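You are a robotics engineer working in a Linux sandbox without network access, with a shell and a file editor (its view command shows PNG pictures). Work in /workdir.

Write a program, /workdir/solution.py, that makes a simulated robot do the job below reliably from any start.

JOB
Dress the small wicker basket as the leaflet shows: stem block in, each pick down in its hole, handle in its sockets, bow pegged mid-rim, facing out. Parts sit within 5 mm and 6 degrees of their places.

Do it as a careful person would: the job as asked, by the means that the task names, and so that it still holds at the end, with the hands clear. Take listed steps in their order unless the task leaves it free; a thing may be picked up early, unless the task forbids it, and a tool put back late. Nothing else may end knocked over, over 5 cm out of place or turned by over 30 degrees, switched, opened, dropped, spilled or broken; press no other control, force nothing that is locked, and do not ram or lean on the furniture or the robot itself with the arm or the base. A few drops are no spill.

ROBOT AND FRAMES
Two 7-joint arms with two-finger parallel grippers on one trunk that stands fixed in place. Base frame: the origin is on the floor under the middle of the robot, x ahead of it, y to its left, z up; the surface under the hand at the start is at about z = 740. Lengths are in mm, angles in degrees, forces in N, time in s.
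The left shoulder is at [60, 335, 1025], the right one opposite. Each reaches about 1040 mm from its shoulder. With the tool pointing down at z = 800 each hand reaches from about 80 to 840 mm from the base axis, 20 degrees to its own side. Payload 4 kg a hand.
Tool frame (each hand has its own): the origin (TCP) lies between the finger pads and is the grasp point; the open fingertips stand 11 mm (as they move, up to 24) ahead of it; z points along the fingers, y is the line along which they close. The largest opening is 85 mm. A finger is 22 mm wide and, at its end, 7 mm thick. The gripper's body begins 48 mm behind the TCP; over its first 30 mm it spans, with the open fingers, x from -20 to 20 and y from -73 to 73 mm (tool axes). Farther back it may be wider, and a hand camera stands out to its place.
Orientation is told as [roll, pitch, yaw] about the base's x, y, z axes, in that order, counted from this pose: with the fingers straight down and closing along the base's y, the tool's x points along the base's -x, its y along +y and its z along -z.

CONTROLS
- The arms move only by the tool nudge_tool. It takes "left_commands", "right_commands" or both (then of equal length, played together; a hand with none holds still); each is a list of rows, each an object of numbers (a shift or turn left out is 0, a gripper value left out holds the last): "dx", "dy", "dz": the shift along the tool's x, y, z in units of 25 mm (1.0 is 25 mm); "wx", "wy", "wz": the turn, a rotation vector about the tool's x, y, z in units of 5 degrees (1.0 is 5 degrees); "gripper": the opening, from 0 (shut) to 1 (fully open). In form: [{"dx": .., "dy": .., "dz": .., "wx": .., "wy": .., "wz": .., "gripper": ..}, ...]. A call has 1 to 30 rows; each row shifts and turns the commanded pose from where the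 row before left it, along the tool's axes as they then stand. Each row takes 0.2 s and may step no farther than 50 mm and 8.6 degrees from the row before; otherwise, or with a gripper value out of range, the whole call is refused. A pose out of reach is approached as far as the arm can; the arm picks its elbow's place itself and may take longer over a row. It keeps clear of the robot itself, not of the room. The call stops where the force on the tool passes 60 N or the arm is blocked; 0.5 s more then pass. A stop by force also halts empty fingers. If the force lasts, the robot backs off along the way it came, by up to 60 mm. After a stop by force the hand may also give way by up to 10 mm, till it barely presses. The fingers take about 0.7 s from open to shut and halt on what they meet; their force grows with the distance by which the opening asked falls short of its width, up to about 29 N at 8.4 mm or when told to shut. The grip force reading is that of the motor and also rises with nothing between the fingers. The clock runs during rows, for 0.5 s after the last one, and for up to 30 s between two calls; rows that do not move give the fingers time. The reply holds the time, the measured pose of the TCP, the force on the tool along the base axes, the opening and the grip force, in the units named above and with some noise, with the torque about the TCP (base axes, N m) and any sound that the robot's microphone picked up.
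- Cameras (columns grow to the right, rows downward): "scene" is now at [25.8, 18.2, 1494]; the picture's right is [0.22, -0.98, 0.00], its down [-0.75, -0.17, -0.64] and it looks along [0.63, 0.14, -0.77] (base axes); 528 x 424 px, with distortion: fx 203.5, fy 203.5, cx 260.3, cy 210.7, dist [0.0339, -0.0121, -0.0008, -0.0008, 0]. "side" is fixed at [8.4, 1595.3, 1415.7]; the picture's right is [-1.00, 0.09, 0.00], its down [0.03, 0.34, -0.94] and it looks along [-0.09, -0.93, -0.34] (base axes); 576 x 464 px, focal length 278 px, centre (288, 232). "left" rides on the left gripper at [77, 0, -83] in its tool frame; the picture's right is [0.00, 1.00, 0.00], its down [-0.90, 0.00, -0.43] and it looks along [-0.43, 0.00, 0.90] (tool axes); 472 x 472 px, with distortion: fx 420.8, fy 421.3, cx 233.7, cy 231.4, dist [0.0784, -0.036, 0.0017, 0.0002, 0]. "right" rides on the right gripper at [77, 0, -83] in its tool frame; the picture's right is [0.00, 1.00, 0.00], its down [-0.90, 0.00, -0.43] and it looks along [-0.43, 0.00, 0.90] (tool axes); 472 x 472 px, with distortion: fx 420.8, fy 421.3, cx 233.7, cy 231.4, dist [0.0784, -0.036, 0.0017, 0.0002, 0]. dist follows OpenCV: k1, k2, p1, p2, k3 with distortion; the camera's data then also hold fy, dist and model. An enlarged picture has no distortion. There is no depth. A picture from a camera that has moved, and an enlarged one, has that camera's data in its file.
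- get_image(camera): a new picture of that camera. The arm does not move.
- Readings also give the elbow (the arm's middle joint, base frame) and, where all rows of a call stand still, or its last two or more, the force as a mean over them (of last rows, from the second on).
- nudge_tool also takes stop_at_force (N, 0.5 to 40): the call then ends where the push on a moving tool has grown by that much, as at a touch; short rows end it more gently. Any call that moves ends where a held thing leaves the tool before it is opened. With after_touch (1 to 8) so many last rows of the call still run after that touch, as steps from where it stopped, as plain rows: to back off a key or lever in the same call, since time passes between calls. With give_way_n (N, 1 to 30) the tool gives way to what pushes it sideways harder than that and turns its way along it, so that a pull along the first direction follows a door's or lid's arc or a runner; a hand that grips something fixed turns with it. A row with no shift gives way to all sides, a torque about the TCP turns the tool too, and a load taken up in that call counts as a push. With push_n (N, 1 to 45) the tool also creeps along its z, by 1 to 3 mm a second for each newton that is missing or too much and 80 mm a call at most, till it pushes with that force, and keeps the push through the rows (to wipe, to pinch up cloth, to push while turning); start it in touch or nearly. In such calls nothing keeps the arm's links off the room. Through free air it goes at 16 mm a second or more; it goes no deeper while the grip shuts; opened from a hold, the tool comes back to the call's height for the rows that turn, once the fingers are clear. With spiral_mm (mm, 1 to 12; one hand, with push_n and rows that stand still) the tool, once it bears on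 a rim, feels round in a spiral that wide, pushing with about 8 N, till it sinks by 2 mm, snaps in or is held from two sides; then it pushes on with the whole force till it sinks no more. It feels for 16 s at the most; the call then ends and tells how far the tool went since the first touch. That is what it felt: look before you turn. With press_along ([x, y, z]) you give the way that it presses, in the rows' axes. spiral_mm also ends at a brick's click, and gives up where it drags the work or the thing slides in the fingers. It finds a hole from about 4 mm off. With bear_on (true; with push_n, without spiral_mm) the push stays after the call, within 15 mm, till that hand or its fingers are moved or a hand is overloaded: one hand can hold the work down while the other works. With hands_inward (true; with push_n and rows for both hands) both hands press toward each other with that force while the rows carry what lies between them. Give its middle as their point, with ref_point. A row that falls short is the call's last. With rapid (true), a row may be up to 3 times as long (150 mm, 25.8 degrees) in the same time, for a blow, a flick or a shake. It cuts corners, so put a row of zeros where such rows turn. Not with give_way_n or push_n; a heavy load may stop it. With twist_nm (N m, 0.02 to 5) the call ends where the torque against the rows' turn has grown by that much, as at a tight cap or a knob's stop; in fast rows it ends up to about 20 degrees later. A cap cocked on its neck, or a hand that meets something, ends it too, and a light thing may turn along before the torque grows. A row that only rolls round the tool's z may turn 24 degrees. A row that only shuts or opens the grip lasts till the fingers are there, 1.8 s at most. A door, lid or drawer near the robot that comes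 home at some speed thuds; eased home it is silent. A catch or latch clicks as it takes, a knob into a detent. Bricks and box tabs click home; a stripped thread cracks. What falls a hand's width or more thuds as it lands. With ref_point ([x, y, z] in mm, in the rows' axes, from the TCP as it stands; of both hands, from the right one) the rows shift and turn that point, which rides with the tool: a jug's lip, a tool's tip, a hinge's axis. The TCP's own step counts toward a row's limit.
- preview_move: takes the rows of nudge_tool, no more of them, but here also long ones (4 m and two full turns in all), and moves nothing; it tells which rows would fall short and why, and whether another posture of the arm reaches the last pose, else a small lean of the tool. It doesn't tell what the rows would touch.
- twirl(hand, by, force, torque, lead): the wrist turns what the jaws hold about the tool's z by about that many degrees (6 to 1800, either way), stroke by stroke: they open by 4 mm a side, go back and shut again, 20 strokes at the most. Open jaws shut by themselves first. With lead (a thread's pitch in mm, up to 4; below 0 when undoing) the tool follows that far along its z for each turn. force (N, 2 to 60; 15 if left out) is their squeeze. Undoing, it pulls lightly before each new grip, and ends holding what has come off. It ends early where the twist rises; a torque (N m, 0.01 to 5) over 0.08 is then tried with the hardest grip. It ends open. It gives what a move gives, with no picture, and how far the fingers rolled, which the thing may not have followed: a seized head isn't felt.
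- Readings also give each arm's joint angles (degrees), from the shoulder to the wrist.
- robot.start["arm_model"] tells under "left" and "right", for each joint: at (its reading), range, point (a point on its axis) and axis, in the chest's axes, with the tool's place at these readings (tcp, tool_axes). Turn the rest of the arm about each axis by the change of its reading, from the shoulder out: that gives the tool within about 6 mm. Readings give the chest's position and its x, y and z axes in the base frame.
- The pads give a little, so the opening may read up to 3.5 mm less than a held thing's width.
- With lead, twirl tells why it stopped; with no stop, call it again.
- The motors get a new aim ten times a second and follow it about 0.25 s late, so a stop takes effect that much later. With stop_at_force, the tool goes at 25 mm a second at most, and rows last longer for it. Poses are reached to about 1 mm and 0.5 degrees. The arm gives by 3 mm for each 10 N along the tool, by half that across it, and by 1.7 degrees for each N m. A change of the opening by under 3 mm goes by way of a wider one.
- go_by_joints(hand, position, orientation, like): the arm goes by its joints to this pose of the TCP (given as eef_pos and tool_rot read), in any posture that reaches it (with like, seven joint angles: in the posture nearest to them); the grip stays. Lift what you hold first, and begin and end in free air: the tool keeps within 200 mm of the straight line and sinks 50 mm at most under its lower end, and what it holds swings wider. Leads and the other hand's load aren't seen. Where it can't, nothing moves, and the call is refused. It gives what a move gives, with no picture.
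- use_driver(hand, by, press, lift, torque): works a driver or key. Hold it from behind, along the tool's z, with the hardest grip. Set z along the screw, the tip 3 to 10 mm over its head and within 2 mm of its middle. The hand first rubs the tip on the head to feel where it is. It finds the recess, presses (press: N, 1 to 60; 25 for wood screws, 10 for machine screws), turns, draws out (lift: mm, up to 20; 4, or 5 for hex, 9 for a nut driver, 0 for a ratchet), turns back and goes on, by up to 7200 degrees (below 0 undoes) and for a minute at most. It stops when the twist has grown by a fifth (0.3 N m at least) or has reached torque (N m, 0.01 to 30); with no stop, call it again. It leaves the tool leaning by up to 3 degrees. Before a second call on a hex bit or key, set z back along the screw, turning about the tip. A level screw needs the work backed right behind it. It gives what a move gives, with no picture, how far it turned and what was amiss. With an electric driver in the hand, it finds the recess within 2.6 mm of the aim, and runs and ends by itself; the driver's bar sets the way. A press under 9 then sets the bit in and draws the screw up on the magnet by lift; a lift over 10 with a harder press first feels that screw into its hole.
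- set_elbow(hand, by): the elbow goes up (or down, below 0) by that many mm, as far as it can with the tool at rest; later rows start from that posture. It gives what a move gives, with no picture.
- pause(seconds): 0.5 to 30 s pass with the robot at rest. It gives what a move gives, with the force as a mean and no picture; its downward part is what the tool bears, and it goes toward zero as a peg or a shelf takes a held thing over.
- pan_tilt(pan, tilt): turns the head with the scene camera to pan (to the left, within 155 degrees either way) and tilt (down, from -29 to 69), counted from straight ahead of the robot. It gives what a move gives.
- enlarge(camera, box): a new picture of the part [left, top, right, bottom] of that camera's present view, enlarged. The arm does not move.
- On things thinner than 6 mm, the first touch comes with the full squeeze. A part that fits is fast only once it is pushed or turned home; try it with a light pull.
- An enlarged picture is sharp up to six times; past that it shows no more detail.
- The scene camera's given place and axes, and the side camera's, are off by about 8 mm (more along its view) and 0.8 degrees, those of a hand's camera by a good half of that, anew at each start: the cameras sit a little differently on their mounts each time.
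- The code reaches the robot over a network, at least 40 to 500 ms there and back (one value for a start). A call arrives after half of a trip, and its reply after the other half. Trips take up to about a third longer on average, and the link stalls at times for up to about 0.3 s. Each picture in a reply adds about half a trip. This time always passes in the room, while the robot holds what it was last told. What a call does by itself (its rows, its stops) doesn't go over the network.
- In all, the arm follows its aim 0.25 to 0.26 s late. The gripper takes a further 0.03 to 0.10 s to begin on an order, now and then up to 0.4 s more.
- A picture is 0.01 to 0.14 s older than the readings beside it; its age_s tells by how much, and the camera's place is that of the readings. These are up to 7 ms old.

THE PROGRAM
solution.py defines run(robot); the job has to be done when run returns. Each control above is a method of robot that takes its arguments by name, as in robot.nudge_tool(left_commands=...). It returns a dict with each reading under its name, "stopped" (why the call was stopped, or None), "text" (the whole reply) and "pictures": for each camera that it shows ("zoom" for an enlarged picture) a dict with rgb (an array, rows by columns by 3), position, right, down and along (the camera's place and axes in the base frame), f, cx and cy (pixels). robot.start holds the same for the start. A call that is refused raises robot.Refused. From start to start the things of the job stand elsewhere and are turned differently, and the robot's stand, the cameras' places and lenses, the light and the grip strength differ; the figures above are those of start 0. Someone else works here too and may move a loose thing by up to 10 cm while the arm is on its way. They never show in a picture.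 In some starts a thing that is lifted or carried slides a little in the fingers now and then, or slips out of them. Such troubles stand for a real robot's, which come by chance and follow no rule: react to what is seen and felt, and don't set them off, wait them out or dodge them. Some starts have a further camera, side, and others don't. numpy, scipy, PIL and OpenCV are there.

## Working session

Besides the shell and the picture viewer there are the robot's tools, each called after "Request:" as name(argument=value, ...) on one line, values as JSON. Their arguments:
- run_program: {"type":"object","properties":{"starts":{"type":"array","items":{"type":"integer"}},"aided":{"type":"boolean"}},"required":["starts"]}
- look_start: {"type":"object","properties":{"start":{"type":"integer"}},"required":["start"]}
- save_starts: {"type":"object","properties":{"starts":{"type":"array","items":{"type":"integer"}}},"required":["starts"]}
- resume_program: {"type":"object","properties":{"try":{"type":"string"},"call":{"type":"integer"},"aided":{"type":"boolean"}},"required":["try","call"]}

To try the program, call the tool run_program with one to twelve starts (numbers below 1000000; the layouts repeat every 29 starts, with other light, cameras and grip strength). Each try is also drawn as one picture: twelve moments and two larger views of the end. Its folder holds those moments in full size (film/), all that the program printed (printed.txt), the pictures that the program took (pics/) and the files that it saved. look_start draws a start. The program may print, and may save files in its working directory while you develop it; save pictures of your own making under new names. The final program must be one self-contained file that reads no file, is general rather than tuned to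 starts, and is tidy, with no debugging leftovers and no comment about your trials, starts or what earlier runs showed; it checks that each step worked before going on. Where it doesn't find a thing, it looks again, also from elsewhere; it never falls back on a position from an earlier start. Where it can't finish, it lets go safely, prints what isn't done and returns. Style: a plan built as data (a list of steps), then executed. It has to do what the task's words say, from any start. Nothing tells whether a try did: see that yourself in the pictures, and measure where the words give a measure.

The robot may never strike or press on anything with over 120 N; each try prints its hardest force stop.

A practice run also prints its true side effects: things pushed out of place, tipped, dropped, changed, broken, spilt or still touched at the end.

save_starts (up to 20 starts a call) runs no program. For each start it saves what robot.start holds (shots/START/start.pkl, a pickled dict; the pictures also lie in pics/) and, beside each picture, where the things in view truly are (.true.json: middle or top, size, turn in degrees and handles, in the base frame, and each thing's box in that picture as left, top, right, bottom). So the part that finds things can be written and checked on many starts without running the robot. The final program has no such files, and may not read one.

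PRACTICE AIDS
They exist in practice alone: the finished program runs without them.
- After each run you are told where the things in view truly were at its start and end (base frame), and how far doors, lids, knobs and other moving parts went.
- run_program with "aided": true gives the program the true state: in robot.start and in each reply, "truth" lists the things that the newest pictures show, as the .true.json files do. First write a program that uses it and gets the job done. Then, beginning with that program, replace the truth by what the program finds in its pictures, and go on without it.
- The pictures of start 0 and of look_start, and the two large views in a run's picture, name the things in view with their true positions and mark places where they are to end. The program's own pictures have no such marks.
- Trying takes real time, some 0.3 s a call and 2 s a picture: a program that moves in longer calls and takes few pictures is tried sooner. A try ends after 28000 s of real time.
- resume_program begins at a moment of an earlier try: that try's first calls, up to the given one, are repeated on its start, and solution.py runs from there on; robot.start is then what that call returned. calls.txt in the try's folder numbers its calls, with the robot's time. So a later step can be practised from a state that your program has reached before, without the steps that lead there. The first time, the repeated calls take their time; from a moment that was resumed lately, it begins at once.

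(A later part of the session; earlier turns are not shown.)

```bash
cd /workdir && cat src/e_room.py
```

```text
# ---------------------------------------------------------------- keeping clear

def fingertip(opening):
    """How far the fingertips stand ahead of the TCP."""
    return np.interp(opening, [35, 56, 70, 85], [24, 20, 16, 11])


@cache
def hand_boxes(opening):
    """The hand as boxes in the tool frame: their middles and half sizes."""
    inner, tip = opening / 2, fingertip(opening)
    finger = [(-11, 11, inner, inner + 6.5, tip - 7, tip), (-11, 11, inner, inner + 13, tip - 39, tip - 7),
              (-20, 20, inner, inner + 32, tip - 70, tip - 41)]
    spans = finger + [(x0, x1, -y1, -y0, z0, z1) for x0, x1, y0, y1, z0, z1 in finger] + [
        (-20, 20, -68, 68, -95, -48), (-38, 38, -38, 38, -130, -95), (-55, -30, -20, 20, -125, -80),
        (35, 100, -15, 15, -118, -80), (-45, 82, -52, 52, -165, -130), (-46, 46, -46, 46, -350, -165)]
    spans = np.reshape(spans, (-1, 3, 2))
    return spans.mean(2), (spans[..., 1] - spans[..., 0]) / 2


def table_gap(pose, opening):
    middles, halves = hand_boxes(opening)
    return (pose[2, 3] + middles @ pose[2, :3] - halves @ np.abs(pose[2, :3])).min() - TABLE


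def hand_gap(pose, opening, obstacles):
    """The least distance from the hand to some balls."""
    middles, halves = hand_boxes(opening)
    local = (obstacles[:, :3] - pose[:3, 3]) @ pose[:3, :3]
    near = (np.abs(local[:, 0]) < 135) & (np.abs(local[:, 1]) < 105) & (local[:, 2] < 62)
    beyond = np.abs(local[near, None] - middles) - halves
    return (norm(beyond.clip(0)) + beyond.max(2).clip(max=0) - obstacles[near, 3:]).min(initial=20)


def ball_gap(first, second):
    low, high = first[:, :3].min(0) - 55, first[:, :3].max(0) + 55
    second = second[np.all((second[:, :3] > low) & (second[:, :3] < high), 1)]
    return (cdist(first[:, :3], second[:, :3]) - first[:, 3:] - second[:, 3]).min(initial=20)


def gap_at(arm, pose, obstacles):
    """The least distance from the hand, and what it holds, to the obstacles and the table."""
    opening = round(arm.width)
    gap = min(hand_gap(pose, opening, obstacles), table_gap(pose, opening))
    if arm.held is None:
        return gap
    load = arm.held.balls(pose @ arm.hold)
    return min(gap, ball_gap(load, obstacles), lowest(load) - TABLE)


def poses_along(path, pitch=12):
    for first, second in zip(path, path[1:]):
        count = int((norm(second[:3, 3] - first[:3, 3]) + 2.5 * norm(turn_between(first, second))) / pitch) + 1
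        for share in np.arange(1, count + 1) / count:
            yield between(first, second, share)


def detours(arm, start, goal):
    """Ways from one pose to another, as lists of poses, the shortest first."""
    middle = between(start, goal, 0.5)
    facing = heading(middle[:3, 3] - arm.shoulder)
    middles = [middle] + [pose_of(middle[:3, 3], leaning(facing, tilt)) for tilt in (20, 0, 40)]
    asides = [np.zeros(3)] + [level(angle) * size for size in (60, 130) for angle in range(0, 360, 45)]
    options = [(0, [goal])]
    for rise, aside, (rank, middle) in itertools.product((0, 35, 70, 120, 180), asides, enumerate(middles)):
        top = max(start[2, 3], goal[2, 3]) + rise
        path = [shifted(pose, UP * (top - pose[2, 3])) for pose in (start, shifted(middle, aside), goal)]
        cost = 1 + rise + norm(aside) + 90 * min(rank, 1) + rank
        options += [(cost, path + [goal]), (cost + 60, [path[0], path[1], goal]),
                    (cost + 60, path[1:] + [goal]), (cost + 100, [path[1], goal])]
    return [path for _, path in sorted(options, key=lambda option: option[0])]


def route(arm, goal, obstacles):
    """Waypoints to a pose that keep the hand and its load clear and in reach."""
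    start = arm.aim
    ends = [(pose[:3, 3], gap_at(arm, pose, obstacles)) for pose in (start, goal)]

    @cache
    def passable(leg, margin, slope, least_reach):
        poses = list(poses_along(np.frombuffer(leg).reshape(2, 4, 4)))
        return all(arm.reach(pose) >= least_reach for pose in poses[::-2]) and all(
            gap_at(arm, pose, obstacles)
            >= min(margin, *(gap - 1.5 + slope * norm(pose[:3, 3] - place) for place, gap in ends))
            for pose in poses)

    paths = detours(arm, start, goal)
    for margin, slope, least_reach in ((14, 0.12, 8), (7, 0.03, -8), (3, -0.03, -12)):
        least_reach = min(least_reach, arm.reach(start) - 3, arm.reach(goal) - 3)
        for path in paths:
            if min(map(arm.reach, path)) >= least_reach and all(
                    passable(np.array(leg).tobytes(), margin, slope, least_reach)
                    for leg in zip([start] + path, path)):
                return path
        note("route loosened")
    raise OutOfReach(f"no free way for the {arm.name} hand")


def aloft(arm, pose, shares=(0,)):
    """The pose raised high over the things; as far as the arm needs it, drawn in and turned by a share to plumb."""
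    pose = shifted(pose, UP * max(0, (1190 if arm.held else 1130) - pose[2, 3]))
    outward = heading(pose[:3, 3] - arm.shoulder)
    plumb = pose_of(pose[:3, 3], leaning(outward, 20))
    return max((shifted(between(pose, plumb, share), level(outward) * distance)
                for share in shares for distance in (0, -40, 40, -80, 80, -130)),
               key=lambda option: min(arm.reach(option), 35))


def ways_out(thing, hand, obstacles):
    """Directions in which a thing may be drawn out from among the others, the freest first."""
    axis = thing.pose[:3, 2]
    ways = [UP, *(unit(way) for way in (UP + axis, axis, UP - axis) if way[2] > 0.3 * norm(way) > 0.1),
            *(unit(UP + 0.6 * level(angle)) for angle in range(0, 360, 45))]
    ways.sort(key=lambda way: -8 * way[2] - sum(
        min(3, ball_gap(thing.balls(shifted(thing.pose, way * distance)), obstacles),
            hand_gap(shifted(hand, way * distance), TWINE, obstacles))
        for distance in range(5, 70, 8)))
    return [way for index, way in enumerate(ways) if all(way @ other < 0.9 for other in ways[:index])][:4]


# ---------------------------------------------------------------- choosing poses

@dataclass(eq=False)
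class Pinch:
    """A way to hold a thing, in the thing's frame. A `straight` one is entered along the fingers."""
    tool: np.ndarray
    point: np.ndarray
    width: float
    cost: float
    room: float = 16
    straight: bool = False


@dataclass(eq=False)
class Move:
    """A thing's way in one hand to a seat on a base, or without a base to a place on the table.

    `drop` is the height over the seat at which it is let go; the hand comes and leaves by `ways`.
    """
    arm: Arm
    thing: Thing
    pinch: Pinch
    base: Thing
    seat: np.ndarray
    drop: float
    ways: tuple
    score: float
    misses: int = 0

    @property
    def goal(self):
        return self.base.pose @ self.seat if self.base else self.seat


# The height and width that are pinched, how far ahead of the TCP, and the hand's headings.
ALL_ROUND = tuple(range(-100, 101, 10))
GRIPS = {
    "block": (42, 56, 14, (-90, 90)), "handle": (HANDLE_TOP, 14, 10, (0, 180)),
    "bow": (KNOB, 17, 16, range(-40, 41, 10)),
    "willow": (180, 40, 12, ALL_ROUND), "eucalyptus": (149, 36, 14, ALL_ROUND),
    "berry": (138, 33, 15, ALL_ROUND), "cotton": (132, 33, 15, ALL_ROUND), "star": (151, 38, 15, (0, 180)),
}
DROPS = {"block": range(20, 46, 2), "handle": (0,), "bow": (0,), **dict.fromkeys(LENGTHS, range(0, 25, 3))}


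def ahead_for(depth, tilt):
    """How far ahead of the TCP a point lies when tilted fingers reach this deep past it."""
    return fingertip(0) - (depth - 11 * np.sin(np.radians(abs(tilt)))) / np.cos(np.radians(tilt))


@cache
def upright_pinches(kind):
    height, width, ahead, headings = GRIPS[kind]
    sways = range(-40, 41, 10) if kind == "handle" else (0,)
    pinches = []
    for toward, tilt, sway in itertools.product(headings, range(0, 51, 5), sways):
        axes = spin(level(toward) * sway) @ leaning(toward, tilt)
        cost = 0.05 * abs(tilt - 10) + 0.15 * abs(sway)
        if kind == "bow":
            ahead, cost = ahead_for(12 if abs(toward) <= 10 else 9, tilt), cost + 0.03 * abs(toward)
        pinches.append(Pinch(pose_of(UP * height - axes[:, 2] * ahead, axes), UP * height, width, cost,
                             10 if kind == "block" else 16))
    return pinches


@cache
def fallen_pinches(kind):
    """Pinches from all sides, on a pick's head or on its stem."""
    height, width, ahead, _ = GRIPS[kind]
    pinches = []
    for toward, side in itertools.product(range(0, 360, 15), (1, -1)):
        across = {0: width, 90: TWINE}.get(toward % 180) if kind == "star" else width
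        for tilt, room in itertools.product(range(0, 131, 10), (20, 10)) if across else ():
            axes = leaning(toward, tilt * side)
            pinches.append(Pinch(pose_of(UP * height - axes[:, 2] * ahead, axes), UP * height, across,
                                 9 - room / 5 + tilt / 12 * (kind in LEAFY), room))
        for up, tilt, depth in itertools.product(range(15, height - 20, 10), range(40, 141, 10), (12, 7, 3.5)):
            axes = leaning(toward, tilt * side)
            tool = pose_of(UP * up - axes[:, 2] * ahead_for(depth, 90 - tilt), axes)
            if hand_gap(tool, TWINE, HEADS[kind]) > 5:
                cost = 4 - depth / 3 + 0.03 * (height - up)
                pinches += [Pinch(tool, UP * up, TWINE, cost + extra, room, True) for room, extra in ((16, 0), (8, 4))]
    return pinches


def pinches_for(thing):
    """The pinches from above on a thing that has fallen; steep ones and those not yet tried cost less."""
    pinches = fallen_pinches(thing.kind)
    tools = thing.pose @ np.array([pinch.tool for pinch in pinches])
    costs = 0.1 * (np.degrees(np.arccos(-tools[:, 2, 2].clip(-1, 1))) - 25).clip(0)
    for foiled in thing.foiled:
        costs += 10 * np.exp(-(norm(tools[:, :3, 3] - foiled[:3, 3]) / 30) ** 2
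                             - (norm(tools[:, :3, 2] - foiled[:3, 2]) / 0.6) ** 2)
    return [replace(pinch, cost=pinch.cost + cost)
            for pinch, tool, cost in zip(pinches, tools, costs) if tool[2, 2] < -0.45]


def hand_way(pose, opening, straight, obstacles):
    """The gap that the hand keeps on its better way to or from a pose, and that way."""
    ways = [-pose[:3, 2]] if straight else [UP, -pose[:3, 2]]
    gaps = []
    for way in ways:
        gaps.append(min(hand_gap(shifted(pose, way * distance), opening, obstacles)
                        for distance in (0, 15, 35, 60)))
        if gaps[-1] > 3:
            break
    return max(gaps), ways[np.argmax(gaps)]


def ending(arms, tool, pinch, drops, obstacles):
    """How a pinch can end at a tool pose: (score, each arm's reach, drop, the way out), or None."""
    if tool[2, 2] > -0.3:
        return None
    reaches = [min(60, *(arm.reach(shifted(tool, UP * rise)) for rise in (0, 60, 115))) for arm in arms]
    if max(reaches) < 0 or hand_gap(shifted(tool, UP * max(drops)), pinch.width + 6, obstacles) < -1:
        return None
    options = []
    for drop in drops:
        pose = shifted(tool, UP * drop)
        gap = min(table_gap(pose, pinch.width), hand_gap(pose, pinch.width, obstacles),
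                  hand_gap(pose, pinch.width + 6, obstacles))
        if gap > -1:
            free, way = hand_way(pose, pinch.width + 6, pinch.straight, obstacles)
            gap = min(gap, free, hand_gap(shifted(pose, UP * 25), pinch.width, obstacles))
        if gap > -1:
            options.append((1.5 * min(gap, 3) - 0.4 * drop - 0.1 * max(0, 130 - tilt_of(tool)),
                            np.minimum(reaches, [arm.reach(shifted(pose, way * 60)) + 15 for arm in arms]), drop, way))
        if gap > 3:
            break
    return max(options, key=lambda option: option[0], default=None)


def beginning(arms, thing, pinch, obstacles):
    """How a hand can come to a pinch: (its gap, each arm's reach, the way in), or None."""
    start, opening = thing.pose @ pinch.tool, pinch.width + pinch.room
    if table_gap(start, pinch.width) < 0.3:
        return None
    reaches = [min(arm.reach(start), arm.reach(shifted(start, UP * 70))) for arm in arms]
    if max(reaches) < 0 or hand_gap(start, opening, obstacles) < 0.5:
        return None
    gap, way = hand_way(start, opening, pinch.straight, obstacles)
    if not thing.at_home:
        gap = min(gap, *(hand_gap(shifted(start, UP * rise), pinch.width, obstacles) for rise in (20, 45, 75)))
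    reaches = np.minimum(reaches, [arm.reach(shifted(start, way * 60)) for arm in arms])
    return (gap, reaches, way) if gap >= 0.5 and max(reaches) >= 0 else None


def plan_move(arms, thing, pinches, base, seats, obstacles, slack=0):
    """The best way to take a thing so that it can go to one of the seats, or None.

    In taking it the hand may brush other things by `slack`.
    """
    best, endings = None, {}
    for pinch in sorted(pinches, key=lambda pinch: pinch.cost):
        if best and 16.7 - pinch.cost < best.score:
            break
        if not (begun := beginning(arms, thing, pinch, obstacles - [0, 0, 0, slack])):
            continue
        gap, reaches, way = begun
        for seat in seats:
            tool = (base.pose @ seat if base else seat) @ pinch.tool
            key = (pinch.width, (tool.round(2) + 0.0).tobytes())
            if key not in endings:
                endings[key] = ending(arms, tool, pinch, DROPS[thing.kind], obstacles)
            if endings[key]:
                score, there, drop, way_back = endings[key]
                both = np.minimum(reaches, there)
                score += 0.5 * min(gap, 10) + 0.12 * both.max() - pinch.cost
                if both.max() >= 0 and (best is None or score > best.score):
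                    best = Move(arms[both.argmax()], thing, pinch, base, seat, drop, (way, way_back), score)
    return best


def replan(move, rolls, obstacles):
    """Fits a move's ending to the way the thing really lies in the hand; tells whether there is one."""
    options = []
    for roll in rolls:
        seat = move.seat @ standing(0, 0, 0, roll)
        end = ending([move.arm], move.base.pose @ seat @ inverse(move.arm.hold), move.pinch,
                     DROPS[move.thing.kind], obstacles)
        if end:
            score, (reach,), drop, way = end
            options.append((score + 0.12 * min(reach, 30) - 0.15 * abs(roll), seat, drop, (move.ways[0], way)))
    if options:
        _, move.seat, move.drop, move.ways = max(options, key=lambda option: option[0])
    return bool(options)


def plan_look(arm, point, distance, toward, lean, obstacles):
    """A pose from which the hand's camera looks at a point: straight down, turned by the vector `lean`."""
    wanted, options = spin(lean) @ -UP, []
    for share, swing, tip in itertools.product((1, 0.7, 0.4, 0) if any(lean) else (0,),
                                               range(-90, 91, 15), range(-40, 41, 10)):
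        axes = spin(np.multiply(lean, share)) @ leaning(toward + swing, CAMERA_DOWN_TILT + tip)
        off = np.degrees(np.arccos(np.clip(axes @ CAMERA_ALONG @ wanted, -1, 1)))
        options += [(abs(swing) / 3 + 2.5 * off + abs(extra) / 3, axes, extra) for extra in (0, 40, -30, 90, 140)]
    for _, axes, extra in sorted(options, key=lambda option: option[0]):
        pose = viewing(point, distance + extra, axes)
        if arm.reach(pose) > 20 and gap_at(arm, pose, obstacles) > 15:
            return pose
    raise OutOfReach(f"the {arm.name} camera cannot be brought over {np.round(point)}")


def fingertip_at(point, axes):
    """The tool pose at which the middle of the shut fingers' end is at a point."""
    return pose_of(point - axes[:, 2] * fingertip(0), axes)


def plan_touch(arm, point, obstacles):
    """A pose at which the shut fingers' end lies on a point."""
    options = []
    for toward, tilt in itertools.product(range(-90, 91, 15), range(0, 46, 5)):
        axes = leaning(toward, tilt)
        pose = fingertip_at(point + axes[:, 0] * min(tilt, 7), axes)
        reach = min(arm.reach(shifted(pose, UP * rise)) for rise in (0, 70))
        gap = min(hand_gap(shifted(pose, UP * rise), 0, obstacles) for rise in (-4, 25))
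        turn = norm(turn_between(arm.aim, pose))
        if reach > 0 and gap > 0:
            options.append((min(gap, 8) + 0.1 * min(reach, 30) - 0.15 * tilt - 0.02 * turn, pose))
    if not options:
        raise OutOfReach(f"the fingers cannot be brought to {np.round(point)}")
    return max(options, key=lambda option: option[0])[1]


def plan_hook(arm, block, obstacles):
    """A pose at which the shut fingers reach just behind the block's back edge."""
    options = []
    for along, tilt in itertools.product(range(-100, 101, 25), range(0, 41, 10)):
        axes = leaning(0, tilt)
        edge = [BLOCK[0] / 2 + 2.5 + tilt / 7, along, BLOCK[2] - 8]
        pose = block.pose @ fingertip_at(edge + axes[:, 0] * 11, axes)
        gap = min(hand_gap(shifted(pose, UP * rise), 0, obstacles) for rise in (0, 20, 45))
        options.append((min(gap, 3) + 0.3 * min(arm.reach(pose), 10) - 0.04 * abs(along), pose))
    return max(options, key=lambda option: option[0])[1]


def plan_poke(arm, bow, obstacles):
    """A pose at which the shut fingers' front edge lies on the outer leg of the bow's peg."""
    options = []
    for tilt in range(20, 46, 5):
        axes = leaning(0, tilt)
        pose = bow @ fingertip_at(PEG_LEG - axes[:, 0] * 11, axes)
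        options.append((min(hand_gap(pose, 0, obstacles), 4) + 0.3 * min(arm.reach(pose), 20)
                        - 0.05 * abs(tilt - 30), pose))
    return max(options, key=lambda option: option[0])[1]


def showings(held, rod, spots, backdrop):
    """Poses of a held thing, with their costs, at which its rod is seen before the bare table.

    A pick is held low and leans along the table rather than toward its edge.
    """
    leans = [(6, np.zeros(3))]
    if held.kind in LENGTHS:
        leans += [(0, level(toward + 90) * lean) for toward in (-90, -60, 60, 90) for lean in (25, 50, 80)]
    for (spot_cost, spot), (lean_cost, lean) in itertools.product(spots, leans):
        sight = unit(backdrop.place - spot)
        pose = pose_of(spot - spin(lean) @ rod.mean(0), spin(lean))
        pose = shifted(pose, sight * (TABLE + 27 - lowest(held.balls(pose))) / sight[2])
        side = np.cross(pose[:3, 2], sight)
        around = placed(pose, rod)[:, None] + unit(side) * np.arange(-20, 21, 4)[:, None]
        if norm(side) > 0.5 and backdrop.shows(around).all() and backdrop.wood(around).mean() < 0.06:
            yield spot_cost + lean_cost, pose


def plan_showing(arm, tip, length, spots, backdrop, obstacles):
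    """Three poses of the hand that show a held rod to the head camera from different sides."""
    rod, sides = tip + UP * np.linspace(-12, length, 6)[:, None], {}
    for base_cost, showing in showings(arm.held, rod, spots, backdrop):
        ends = placed(showing, rod[[1, -1]])
        sights = balls(ends[:, None] + unit(backdrop.place - ends[0]) * np.arange(20, 420, 15)[:, None], 0)
        facing = heading(placed(inverse(showing), backdrop.place) - tip)
        for side in range(0, 360, 15):
            pose = showing @ turned(tip, UP * (facing - side)) @ inverse(arm.hold)
            if pose[2, 2] > -0.4 or (reach := arm.reach(pose)) < 5:
                continue
            cost = (base_cost + 0.1 * max(0, 150 - tilt_of(pose)) - 0.1 * min(reach, 80) + 10 * (reach < 35)
                    + 0.02 * (norm(turn_between(arm.aim, pose)) + norm(pose[:3, 3] - arm.aim[:3, 3])))
            if (cost < sides.get(side, (np.inf,))[0] and hand_gap(pose, round(arm.width), sights) > 6
                    and gap_at(arm, pose, obstacles) > 12):
                sides[side] = (cost, pose)

    def price(three):
        lines = np.array([level(side)[:2] for side in three])
        poses = [sides[side][1] for side in three]
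        return (12 / np.sqrt(np.linalg.eigvalsh(lines.T @ lines)[0] + 1e-6) + sum(sides[side][0] for side in three) / 3
                + 0.02 * sum(norm(turn_between(*pair)) for pair in zip(poses, poses[1:])))

    if len(sides) < 3:
        raise OutOfReach(f"the {arm.held.kind} cannot be shown to the head camera")
    poses = [sides[side][1] for side in min(itertools.combinations(sides, 3), key=price)]
    return min(itertools.permutations(poses),
               key=lambda path: sum(norm(turn_between(*pair)) for pair in zip((arm.aim,) + path, path)))
```

```bash
cd /workdir && sed -n 1,400p src/f_job.py
```

```text
# ---------------------------------------------------------------- moving about and looking

class Room:
    """The robot and the things that it knows of."""

    def __init__(self, robot):
        self.rig = Rig(robot)
        self.arms = self.rig.arms
        self.things = []

    def add(self, kind, pose, support=None):
        self.things.append(Thing(kind, pose, pose, support))
        return self.things[-1]

    def relocate(self, thing, pose):
        """Notes a thing's new pose; what stands in it goes along."""
        change = pose @ inverse(thing.pose)
        thing.pose = pose
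        for other in self.things:
            if other.support is thing:
                self.relocate(other, change @ other.pose)

    def standing_things(self, *ignored):
        ignored += tuple(arm.held for arm in self.arms)
        return [thing for thing in self.things if not thing.lost and thing not in ignored]

    def obstacles(self, *ignored):
        return np.vstack([np.zeros((0, 4))] + [thing.balls() for thing in self.standing_things(*ignored)])

    def on_table(self, points):
        """Whether points lie over the stretch of table that the racks mark out."""
        corners = np.vstack([placed(thing.pose, OUTLINES["rack"][0]) for thing in self.things
                             if thing.kind == "rack"])[:, :2]
        return np.all((points[..., :2] > corners.min(0) - 12) & (points[..., :2] < corners.max(0) + 12))

    def nearest_arm(self, point):
        return min(self.arms, key=lambda arm: norm(arm.shoulder - point))

    def go(self, arm, pose):
        """Moves a hand along a free way or, failing that, high over everything by its joints."""
        path, step = None, 30 if arm.held else 45
        if not arm.twisted:
            with suppress(OutOfReach):
                path = route(arm, pose, self.obstacles())
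        if path is None:
            note("by joints", arm.name, arm.read("joint angles"))
            with suppress(OutOfReach):
                arm.move(*route(arm, aloft(arm, arm.aim), self.obstacles()), step=step)
            if gap_at(arm, arm.aim, self.obstacles()) < 15:
                raise OutOfReach(f"the {arm.name} hand has no room to turn")
            try:
                arm.joints_to(aloft(arm, pose, (0, 0.3, 0.6, 1)), EASY_POSTURE)
            except Trouble:
                arm.joints_to(aloft(arm, arm.rest), EASY_POSTURE)
            path = route(arm, pose, self.obstacles())
        if min(tilt_of(arm.aim), tilt_of(pose)) > 140:
            return arm.move(*path, step=step)
        for waypoint in path:
            arm.move(waypoint, step=step)
            arm.lift_elbow()

    def park(self, arm):
        if norm(arm.aim[:3, 3] - arm.rest[:3, 3]) > 20 or arm.twisted:
            self.go(arm, arm.rest)
            arm.lift_elbow()

    def park_both(self):
        for arm in self.arms:
            self.park(arm)

    def travel(self, arm, pose):
        for other in self.arms:
            if other is not arm:
                self.park(other)
        self.go(arm, pose)

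    def approach(self, arm, pose):
        self.travel(arm, pose)
        arm.settle(pose, tolerance=2.5)

    def look(self, arm, point, distance, toward, lean=(0, 0, 0)):
        self.travel(arm, plan_look(arm, point, distance, toward, lean, self.obstacles()))
        if arm.held is None:
            arm.lift_elbow()
            if arm.opening < FULL_OPENING:
                arm.grip(FULL_OPENING)
        return arm.view()

    def look_round(self, point, distance):
        """Views of a point from as many sides as can be reached."""
        arm, views = self.nearest_arm(point), []
        for lean in ((0, 0, 0), (26, 0, 0), (0, 22, 0), (-26, 0, 0), (0, -26, 0)):
            with suppress(OutOfReach):
                views.append(self.look(arm, point, distance, heading(point - arm.shoulder) / 2, lean))
        return views

    def get_ready(self):
        for arm in self.arms:
            arm.move(shifted(arm.aim, UP * max(0, arm.rest[2, 3] - 20 - arm.aim[2, 3])))
        for arm in self.arms:
            arm.joints_to(arm.rest, EASY_POSTURE)


# ---------------------------------------------------------------- finding the things

# The swing and tilt of the hand, the camera's distance, and the place looked at beside the block's middle.
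CALIBRATION_VIEWS = [(0, 25, 330, 0, 0), (-55, 25, 330, 50, 30), (55, 25, 330, -40, -30),
                     (25, 48, 340, 0, 0), (-25, 5, 340, 0, 0), (0, 25, 440, 70, -50)]
LOOK_DISTANCES = {"rack": 420, "holder": 450, "stand": 370, "basket": 340}
SEARCH_PLACES = [np.array([x, y, TABLE + 40]) for x, ys in ((470, (-300, -20, 260, 520)), (680, (420, 130, -160)))
                 for y in ys]


class Finder(Room):
    def __init__(self, robot):
        super().__init__(robot)
        self.block = self.basket = self.handle = self.bow = None
        self.survey = []

    def take_survey(self):
        """Pictures of the whole work area from the head."""
        self.park_both()
        (near, far), (right, left) = WORK_AREA
        edges = np.linspace(right, left, 4)
        self.survey = [self.rig.scene_view([(near, y, TABLE) for y in sides]
                                           + [(far, y, TABLE + 110) for y in sides]).picture
                       for sides in zip(edges, edges[1:])]

    def rough_poses(self, kind, *ignored):
        """Places where a thing may be: by the head's pictures, by new ones, and by the hands' cameras."""
        taken = [thing.pose[:3, 3] for thing in self.standing_things(*ignored) if thing.kind in MARKS]
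        for fresh in (False, True) if self.survey else (True,):
            if fresh:
                self.take_survey()
            views = [View(picture, self.arms[0].scene_mount) for picture in self.survey]
            yield from candidates(views, kind, 2, taken=taken)
        for place in SEARCH_PLACES:
            with suppress(Trouble):
                views.append(self.look(self.nearest_arm(place), place, 540, 0))
        yield from candidates(views[len(self.survey):], kind, 4, taken=taken)

    def search_block(self):
        """Finds the block anywhere on the table; gives the arm that saw it and its pose."""
        self.survey = []
        for rough in self.rough_poses("block", self.block):
            arm = self.nearest_arm(rough[:3, 3])
            with suppress(Trouble):
                view = self.look(arm, placed(rough, UP * BLOCK[2]), 360, yaw_of(rough))
                pose, count = fit_block(rough, block_holes(view, rough, 50, 8), 6)
                if count >= 8:
                    return arm, pose
        raise Trouble("the stem block is not to be seen")

    def calibrate(self):
        """Finds the block and learns on its holes how the cameras really sit."""
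        first, pose = self.search_block()
        for arm in sorted(self.arms, key=lambda arm: arm is not first):
            pose = self.calibrate_arm(arm, pose)
        self.block = self.add("block", standing(*pose[:2, 3], TABLE, yaw_of(pose)))

    def calibrate_arm(self, arm, block):
        def sighting(view):
            holes = block_holes(view, block, 30, 3)
            if fit_block(block, holes, 7)[1] < max(5, len(holes)):
                return []
            return [(view.picture, list(holes), view.project(list(holes.values())))]

        sightings = []
        top = placed(block, UP * BLOCK[2])
        facing = heading(top - arm.shoulder) / 2
        for swing, tilt, distance, x, y in CALIBRATION_VIEWS:
            poses = [viewing(top + [x, y, 0], distance,
                             leaning(facing + swing * share - arm.side * turn, tilt + lean))
                     for lean in (0, 10, -10) for share, turn in ((1, 0), (1, 20), (0.5, 20), (0, 30))]
            poses = [shifted(pose, UP * max(0, TABLE + 255 - pose[2, 3])) for pose in poses]
            for pose in [pose for pose in poses if arm.reach(pose) > 10][:3]:
                with suppress(Trouble):
                    self.travel(arm, pose)
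                    sightings += sighting(arm.view())
                    break
        if len(sightings) < 4:
            raise Trouble("too few views of the block's holes")
        mount, block, scatter = fit_mount(block, sightings, np.array([5, 5, 5, .5, .5, .5, 50, 50, 3, 10]))
        note("calibrated", arm.name, len(sightings), mount, block[:3, 3], yaw_of(block), scatter)
        if scatter > 0.6:
            raise Trouble("the views of the block do not agree")
        arm.mount = mount
        self.park(arm)
        sightings = sighting(self.rig.scene_view(placed(block, rectangle(BLOCK, 25)[0])))
        if not sightings:
            raise Trouble("the head camera does not show the block's holes")
        arm.scene_mount = fit_mount(block, sightings, np.array([8, 8, 14, .8, .8, .8] + [0.01] * 4))[0]
        return block

    def outline_pose(self, arm, kind, rough, point=None):
        """Looks down on a thing's rough place and fits its outline: the pose and the view, or None."""
        outline = OUTLINES[kind]
        for slant in (0, 15):
            point = placed(rough, UP * outline[0][0, 2]) if point is None or slant else point
            view = self.look(arm, point, LOOK_DISTANCES[kind], wrap(yaw_of(rough), 180), (0, -slant, 0))
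            pose, share = fit_outline(view, rough, outline)
            note(kind, pose[:3, 3], yaw_of(pose), share)
            if share > 0.42 and norm(pose[:2, 3] - rough[:2, 3]) < 15:
                return pose, view
            rough = candidates([view], kind, 1, [(middle - 130, middle + 130) for middle in rough[:2, 3]])[0]
        return None

    def search(self, kind, *ignored):
        """Finds a thing anywhere on the table by its outline; gives its pose and a view of it."""
        for rough in self.rough_poses(kind, *ignored):
            with suppress(Trouble):
                found = self.outline_pose(self.nearest_arm(rough[:3, 3]), kind, rough)
                if found and all(norm(thing.pose[:2, 3] - found[0][:2, 3]) > 55
                                 for thing in self.standing_things(*ignored) if thing.kind == kind):
                    return found
        raise Trouble(f"the {kind} is not to be seen")

    def find_rack(self):
        pose, view = self.search("rack")
        feet = [pose @ pose_of(foot) for foot in RACK_FEET]
        shares = np.array([list(head_shares(view, foot).values()) for foot in feet])
        note("heads", [list(LENGTHS)[i][:3] for i in shares.argmax(1)], shares.max(1))
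        if shares.max(1).min() < 0.6:
            views = [view] + self.look_round(placed(pose, UP * 100), 360)
            shares = np.mean([[list(head_shares(view, foot).values()) for foot in feet] for view in views], 0)
        if np.sum(shares.max(1) > 0.4) < 4:
            raise Trouble("the rack's picks are not to be seen")
        rack = self.add("rack", pose)
        for foot, share in zip(feet, shares):
            if share.max() > 0.3:
                self.add(list(LENGTHS)[share.argmax()], foot, rack)

    def find_handle(self):
        holder = self.add("holder", self.search("holder")[0])
        self.handle = self.add("handle", holder.pose @ HANDLE_IN_HOLDER, holder)

    def find_bow(self):
        stand = self.add("stand", self.search("stand")[0])
        self.bow = self.add("bow", stand.pose @ BOW_ON_STAND, stand)

    def find_basket(self):
        self.basket = self.add("basket", self.search("basket")[0])

    def locate_basket(self, arm, point=None):
        """Notes where the basket, and all that is in it, stands now; gives a view of it."""
        found = self.outline_pose(arm, "basket", self.basket.pose, point)
        if not found and arm.held is None:
            self.survey = []
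            found = self.outline_pose(arm, "basket", self.search("basket", self.basket, self.block)[0])
        if not found:
            raise Trouble("the basket is not to be seen")
        self.relocate(self.basket, found[0])
        return found[1]

    def locate_block(self, arm):
        """Notes where the block lies now, on the table or in the basket."""
        block, seat = self.block, self.basket.pose @ BLOCK_SEAT
        for _ in range(3):
            last = standing(*block.pose[:2, 3], TABLE, yaw_of(block.pose))
            view = self.look(arm, placed(last, UP * BLOCK[2]), 380, yaw_of(last))
            options = [(last, 12, 4, None), (last, 115, 36, None)]
            if norm(last[:2, 3] - seat[:2, 3]) < 60:
                options.insert(0, (seat, 25, 8, self.basket))
            fits = [(*fit_block(rough, block_holes(view, rough, reach, swing), 2), support)
                    for rough, reach, swing, support in options]
            pose, count, support = max(fits, key=lambda fit: fit[1] + 1.5 * (fit[2] is not None))
            note("block", pose[:3, 3], yaw_of(pose), [fit[1] for fit in fits])
            if count < 6:
                break
            block.pose = pose
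            if count > 10 or support and count > 8:
                block.support, block.lost = support, False
                return
        block.lost = True
        block.pose = self.search_block()[1]
        raise Trouble("the stem block was not where it had been")

    def locate_hole(self, arm, number):
        """Shifts the block's noted pose so that this hole is where the hand's camera sees it."""
        block = self.block
        view = self.locate_basket(arm, placed(block.pose, BLOCK_HOLES[number] * [1, 0.7, 1]))
        holes = block_holes(view, block.pose, 5, 0, [index for index in range(12) if index not in self.planted])
        shifts = {index: hole - placed(block.pose, BLOCK_HOLES[index]) for index, hole in holes.items()}
        note("hole", number, len(holes), shifts.get(number))
        if number in shifts or len(shifts) > 1:
            self.relocate(block, shifted(block.pose, shifts.get(number, np.median(list(shifts.values()), 0))))

    def sights(self, thing, point, distance):
        return [Sight(view, thing.kind, self.standing_things(thing)) for view in self.look_round(point, distance)]

    def find_fallen(self, thing, *places):
        """Looks for a lost thing: round where it was last, then all over the table.

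        It may stand in one of the places, each a base and a seat on it, or still where it was at first.
        """
        if thing.kind not in LENGTHS:
            raise Trouble(f"the {thing.kind} is not to be seen")
        middle = SHAPES[thing.kind][:, :3].mean(0)
        last = at_height(placed(thing.pose, middle), TABLE + 50)
        self.locate_basket(self.nearest_arm(last))
        places = [(thing.home, None)] + [(base.pose @ seat, base) for base, seat in places]
        for point in [last] + sorted(SEARCH_PLACES, key=lambda place: norm(place - last))[:5]:
            sights = self.sights(thing, point, 470)
            found = [place for place in places if is_at(sights, thing.kind, place[0])]
            if not found:
                score, pose = find_pick(sights, thing.kind, point, self.obstacles(thing))
                note("likeness", score)
                if score > 0.35:
                    point = placed(pose, middle)
                    sights += self.sights(thing, point, 340)
                    score, pose = find_pick(sights, thing.kind, point, self.obstacles(thing))
                    note("found", thing.kind, score, pose is not None and (placed(pose, middle), tilt_of(pose)))
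                    found = [place for place in places if is_at(sights, thing.kind, place[0])]
                    found += [(pose, None)] * int(score > 0.42)
            if found:
                thing.pose, thing.support, thing.lost = *found[0], False
                return
        raise Trouble(f"the {thing.kind} is not to be seen")


# ---------------------------------------------------------------- handling

# What goes into holes: the rods' tips, their radius, the length that shows, and the holes' depth.
RODS = {"handle": (np.array([(HANDLE_SPAN, 0, 0), (-HANDLE_SPAN, 0, 0)]), 4.5, 26, SOCKET_DEPTH),
        **dict.fromkeys(LENGTHS, (np.zeros((1, 3)), STEM / 2, 75, HOLE_DEPTH))}
HOVER = 112
SLACKS = (0, 3, 6)


class Hands(Finder):
    def __init__(self, robot):
        super().__init__(robot)
        self.move = None
        self.backdrop = None

    def holding(self):
        return self.move is not None and self.move.arm.held is not None

    def take(self, move):
        arm, thing, pinch = move.arm, move.thing, move.pinch
        tool = thing.pose @ pinch.tool
        over = shifted(tool, move.ways[0] * 60)
        note("take", thing.kind, arm.name, "az", heading(pinch.tool[:3, 1]) + 90, "tilt", 180 - tilt_of(pinch.tool),
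             "at", pinch.point[2], "drop", move.drop, "base", move.base and move.base.kind, "lean", 180 - tilt_of(tool))
        thing.foiled += (tool,)
        arm.grip(pinch.width + pinch.room)
        self.approach(arm, over)
        if thing is self.block and fit_block(thing.pose, block_holes(arm.view(), thing.pose, 2.5, 1))[1] < 4:
            raise Trouble("the stem block has been moved")
        tare = 0 if thing.at_home else arm.load()
        stopped = arm.feel(tool, 5) and norm(arm.pose[:3, 3] - tool[:3, 3]) > 5
        if not stopped:
            arm.settle(tool, tolerance=1.0)
            arm.grip(0)
        note("gripped", stopped, arm.width, arm.read("wrist_force"))
        hold = inverse(arm.pose) @ thing.pose
        got = not stopped and 0.2 * pinch.width < arm.width < pinch.width + 7
        if got and not thing.at_home and thing is not self.block:
            got = self.draw_out(arm, thing, tare)
        if not got:
            thing.lost = True
            arm.grip(pinch.width + pinch.room)
            arm.move(over, step=15)
            raise Trouble(f"the fingers did not get the {thing.kind}")
        arm.held, arm.hold, arm.held_width = thing, hold, arm.width
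        self.move, thing.support, thing.foiled = move, None, ()
        lifted = shifted(arm.aim, UP * max(0, tool[2, 3] + 36 - arm.aim[2, 3]))
        arm.move(*poses_along([arm.aim, lifted], 10), self.carrying(arm, shifted(lifted, UP * 34)), step=18)

    def carrying(self, arm, pose):
        """The pose, changed where there is room so that an upright pick's head leans toward the free table."""
        tip = (pose @ arm.hold)[:3, 3]
        toward = heading(placed(self.basket.pose, [-90, 0, 0]) - tip)
        for lean in (12, 7) if arm.held.kind in LENGTHS and arm.held.at_home else ():
            swung = turned(tip, level(toward + 90) * lean) @ pose
            if arm.reach(swung) > 12 and gap_at(arm, swung, self.obstacles()) > 6:
                return swung
        return pose

    def draw_out(self, arm, thing, tare):
        """Gently frees a fallen thing that has been pinched; tells whether it came, and came alone."""
        start = arm.aim
        for way in ways_out(thing, start, self.obstacles(thing)):
            came = not arm.feel(shifted(start, way * 45), 4) and arm.load() - tare < 1.8
            note("drawn", way, came, arm.load() - tare)
            if came:
                return arm.width > 1.5
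            arm.feel(start, 6)
        return False

    def release(self, move):
        arm = move.arm
        move.thing.pose, move.thing.support, arm.held = move.goal, move.base, None
        arm.grip(move.pinch.width + 6)
        arm.wait(2)
        arm.move(shifted(arm.aim, move.ways[1] * 60), step=15)

    def lay_down(self, move):
```

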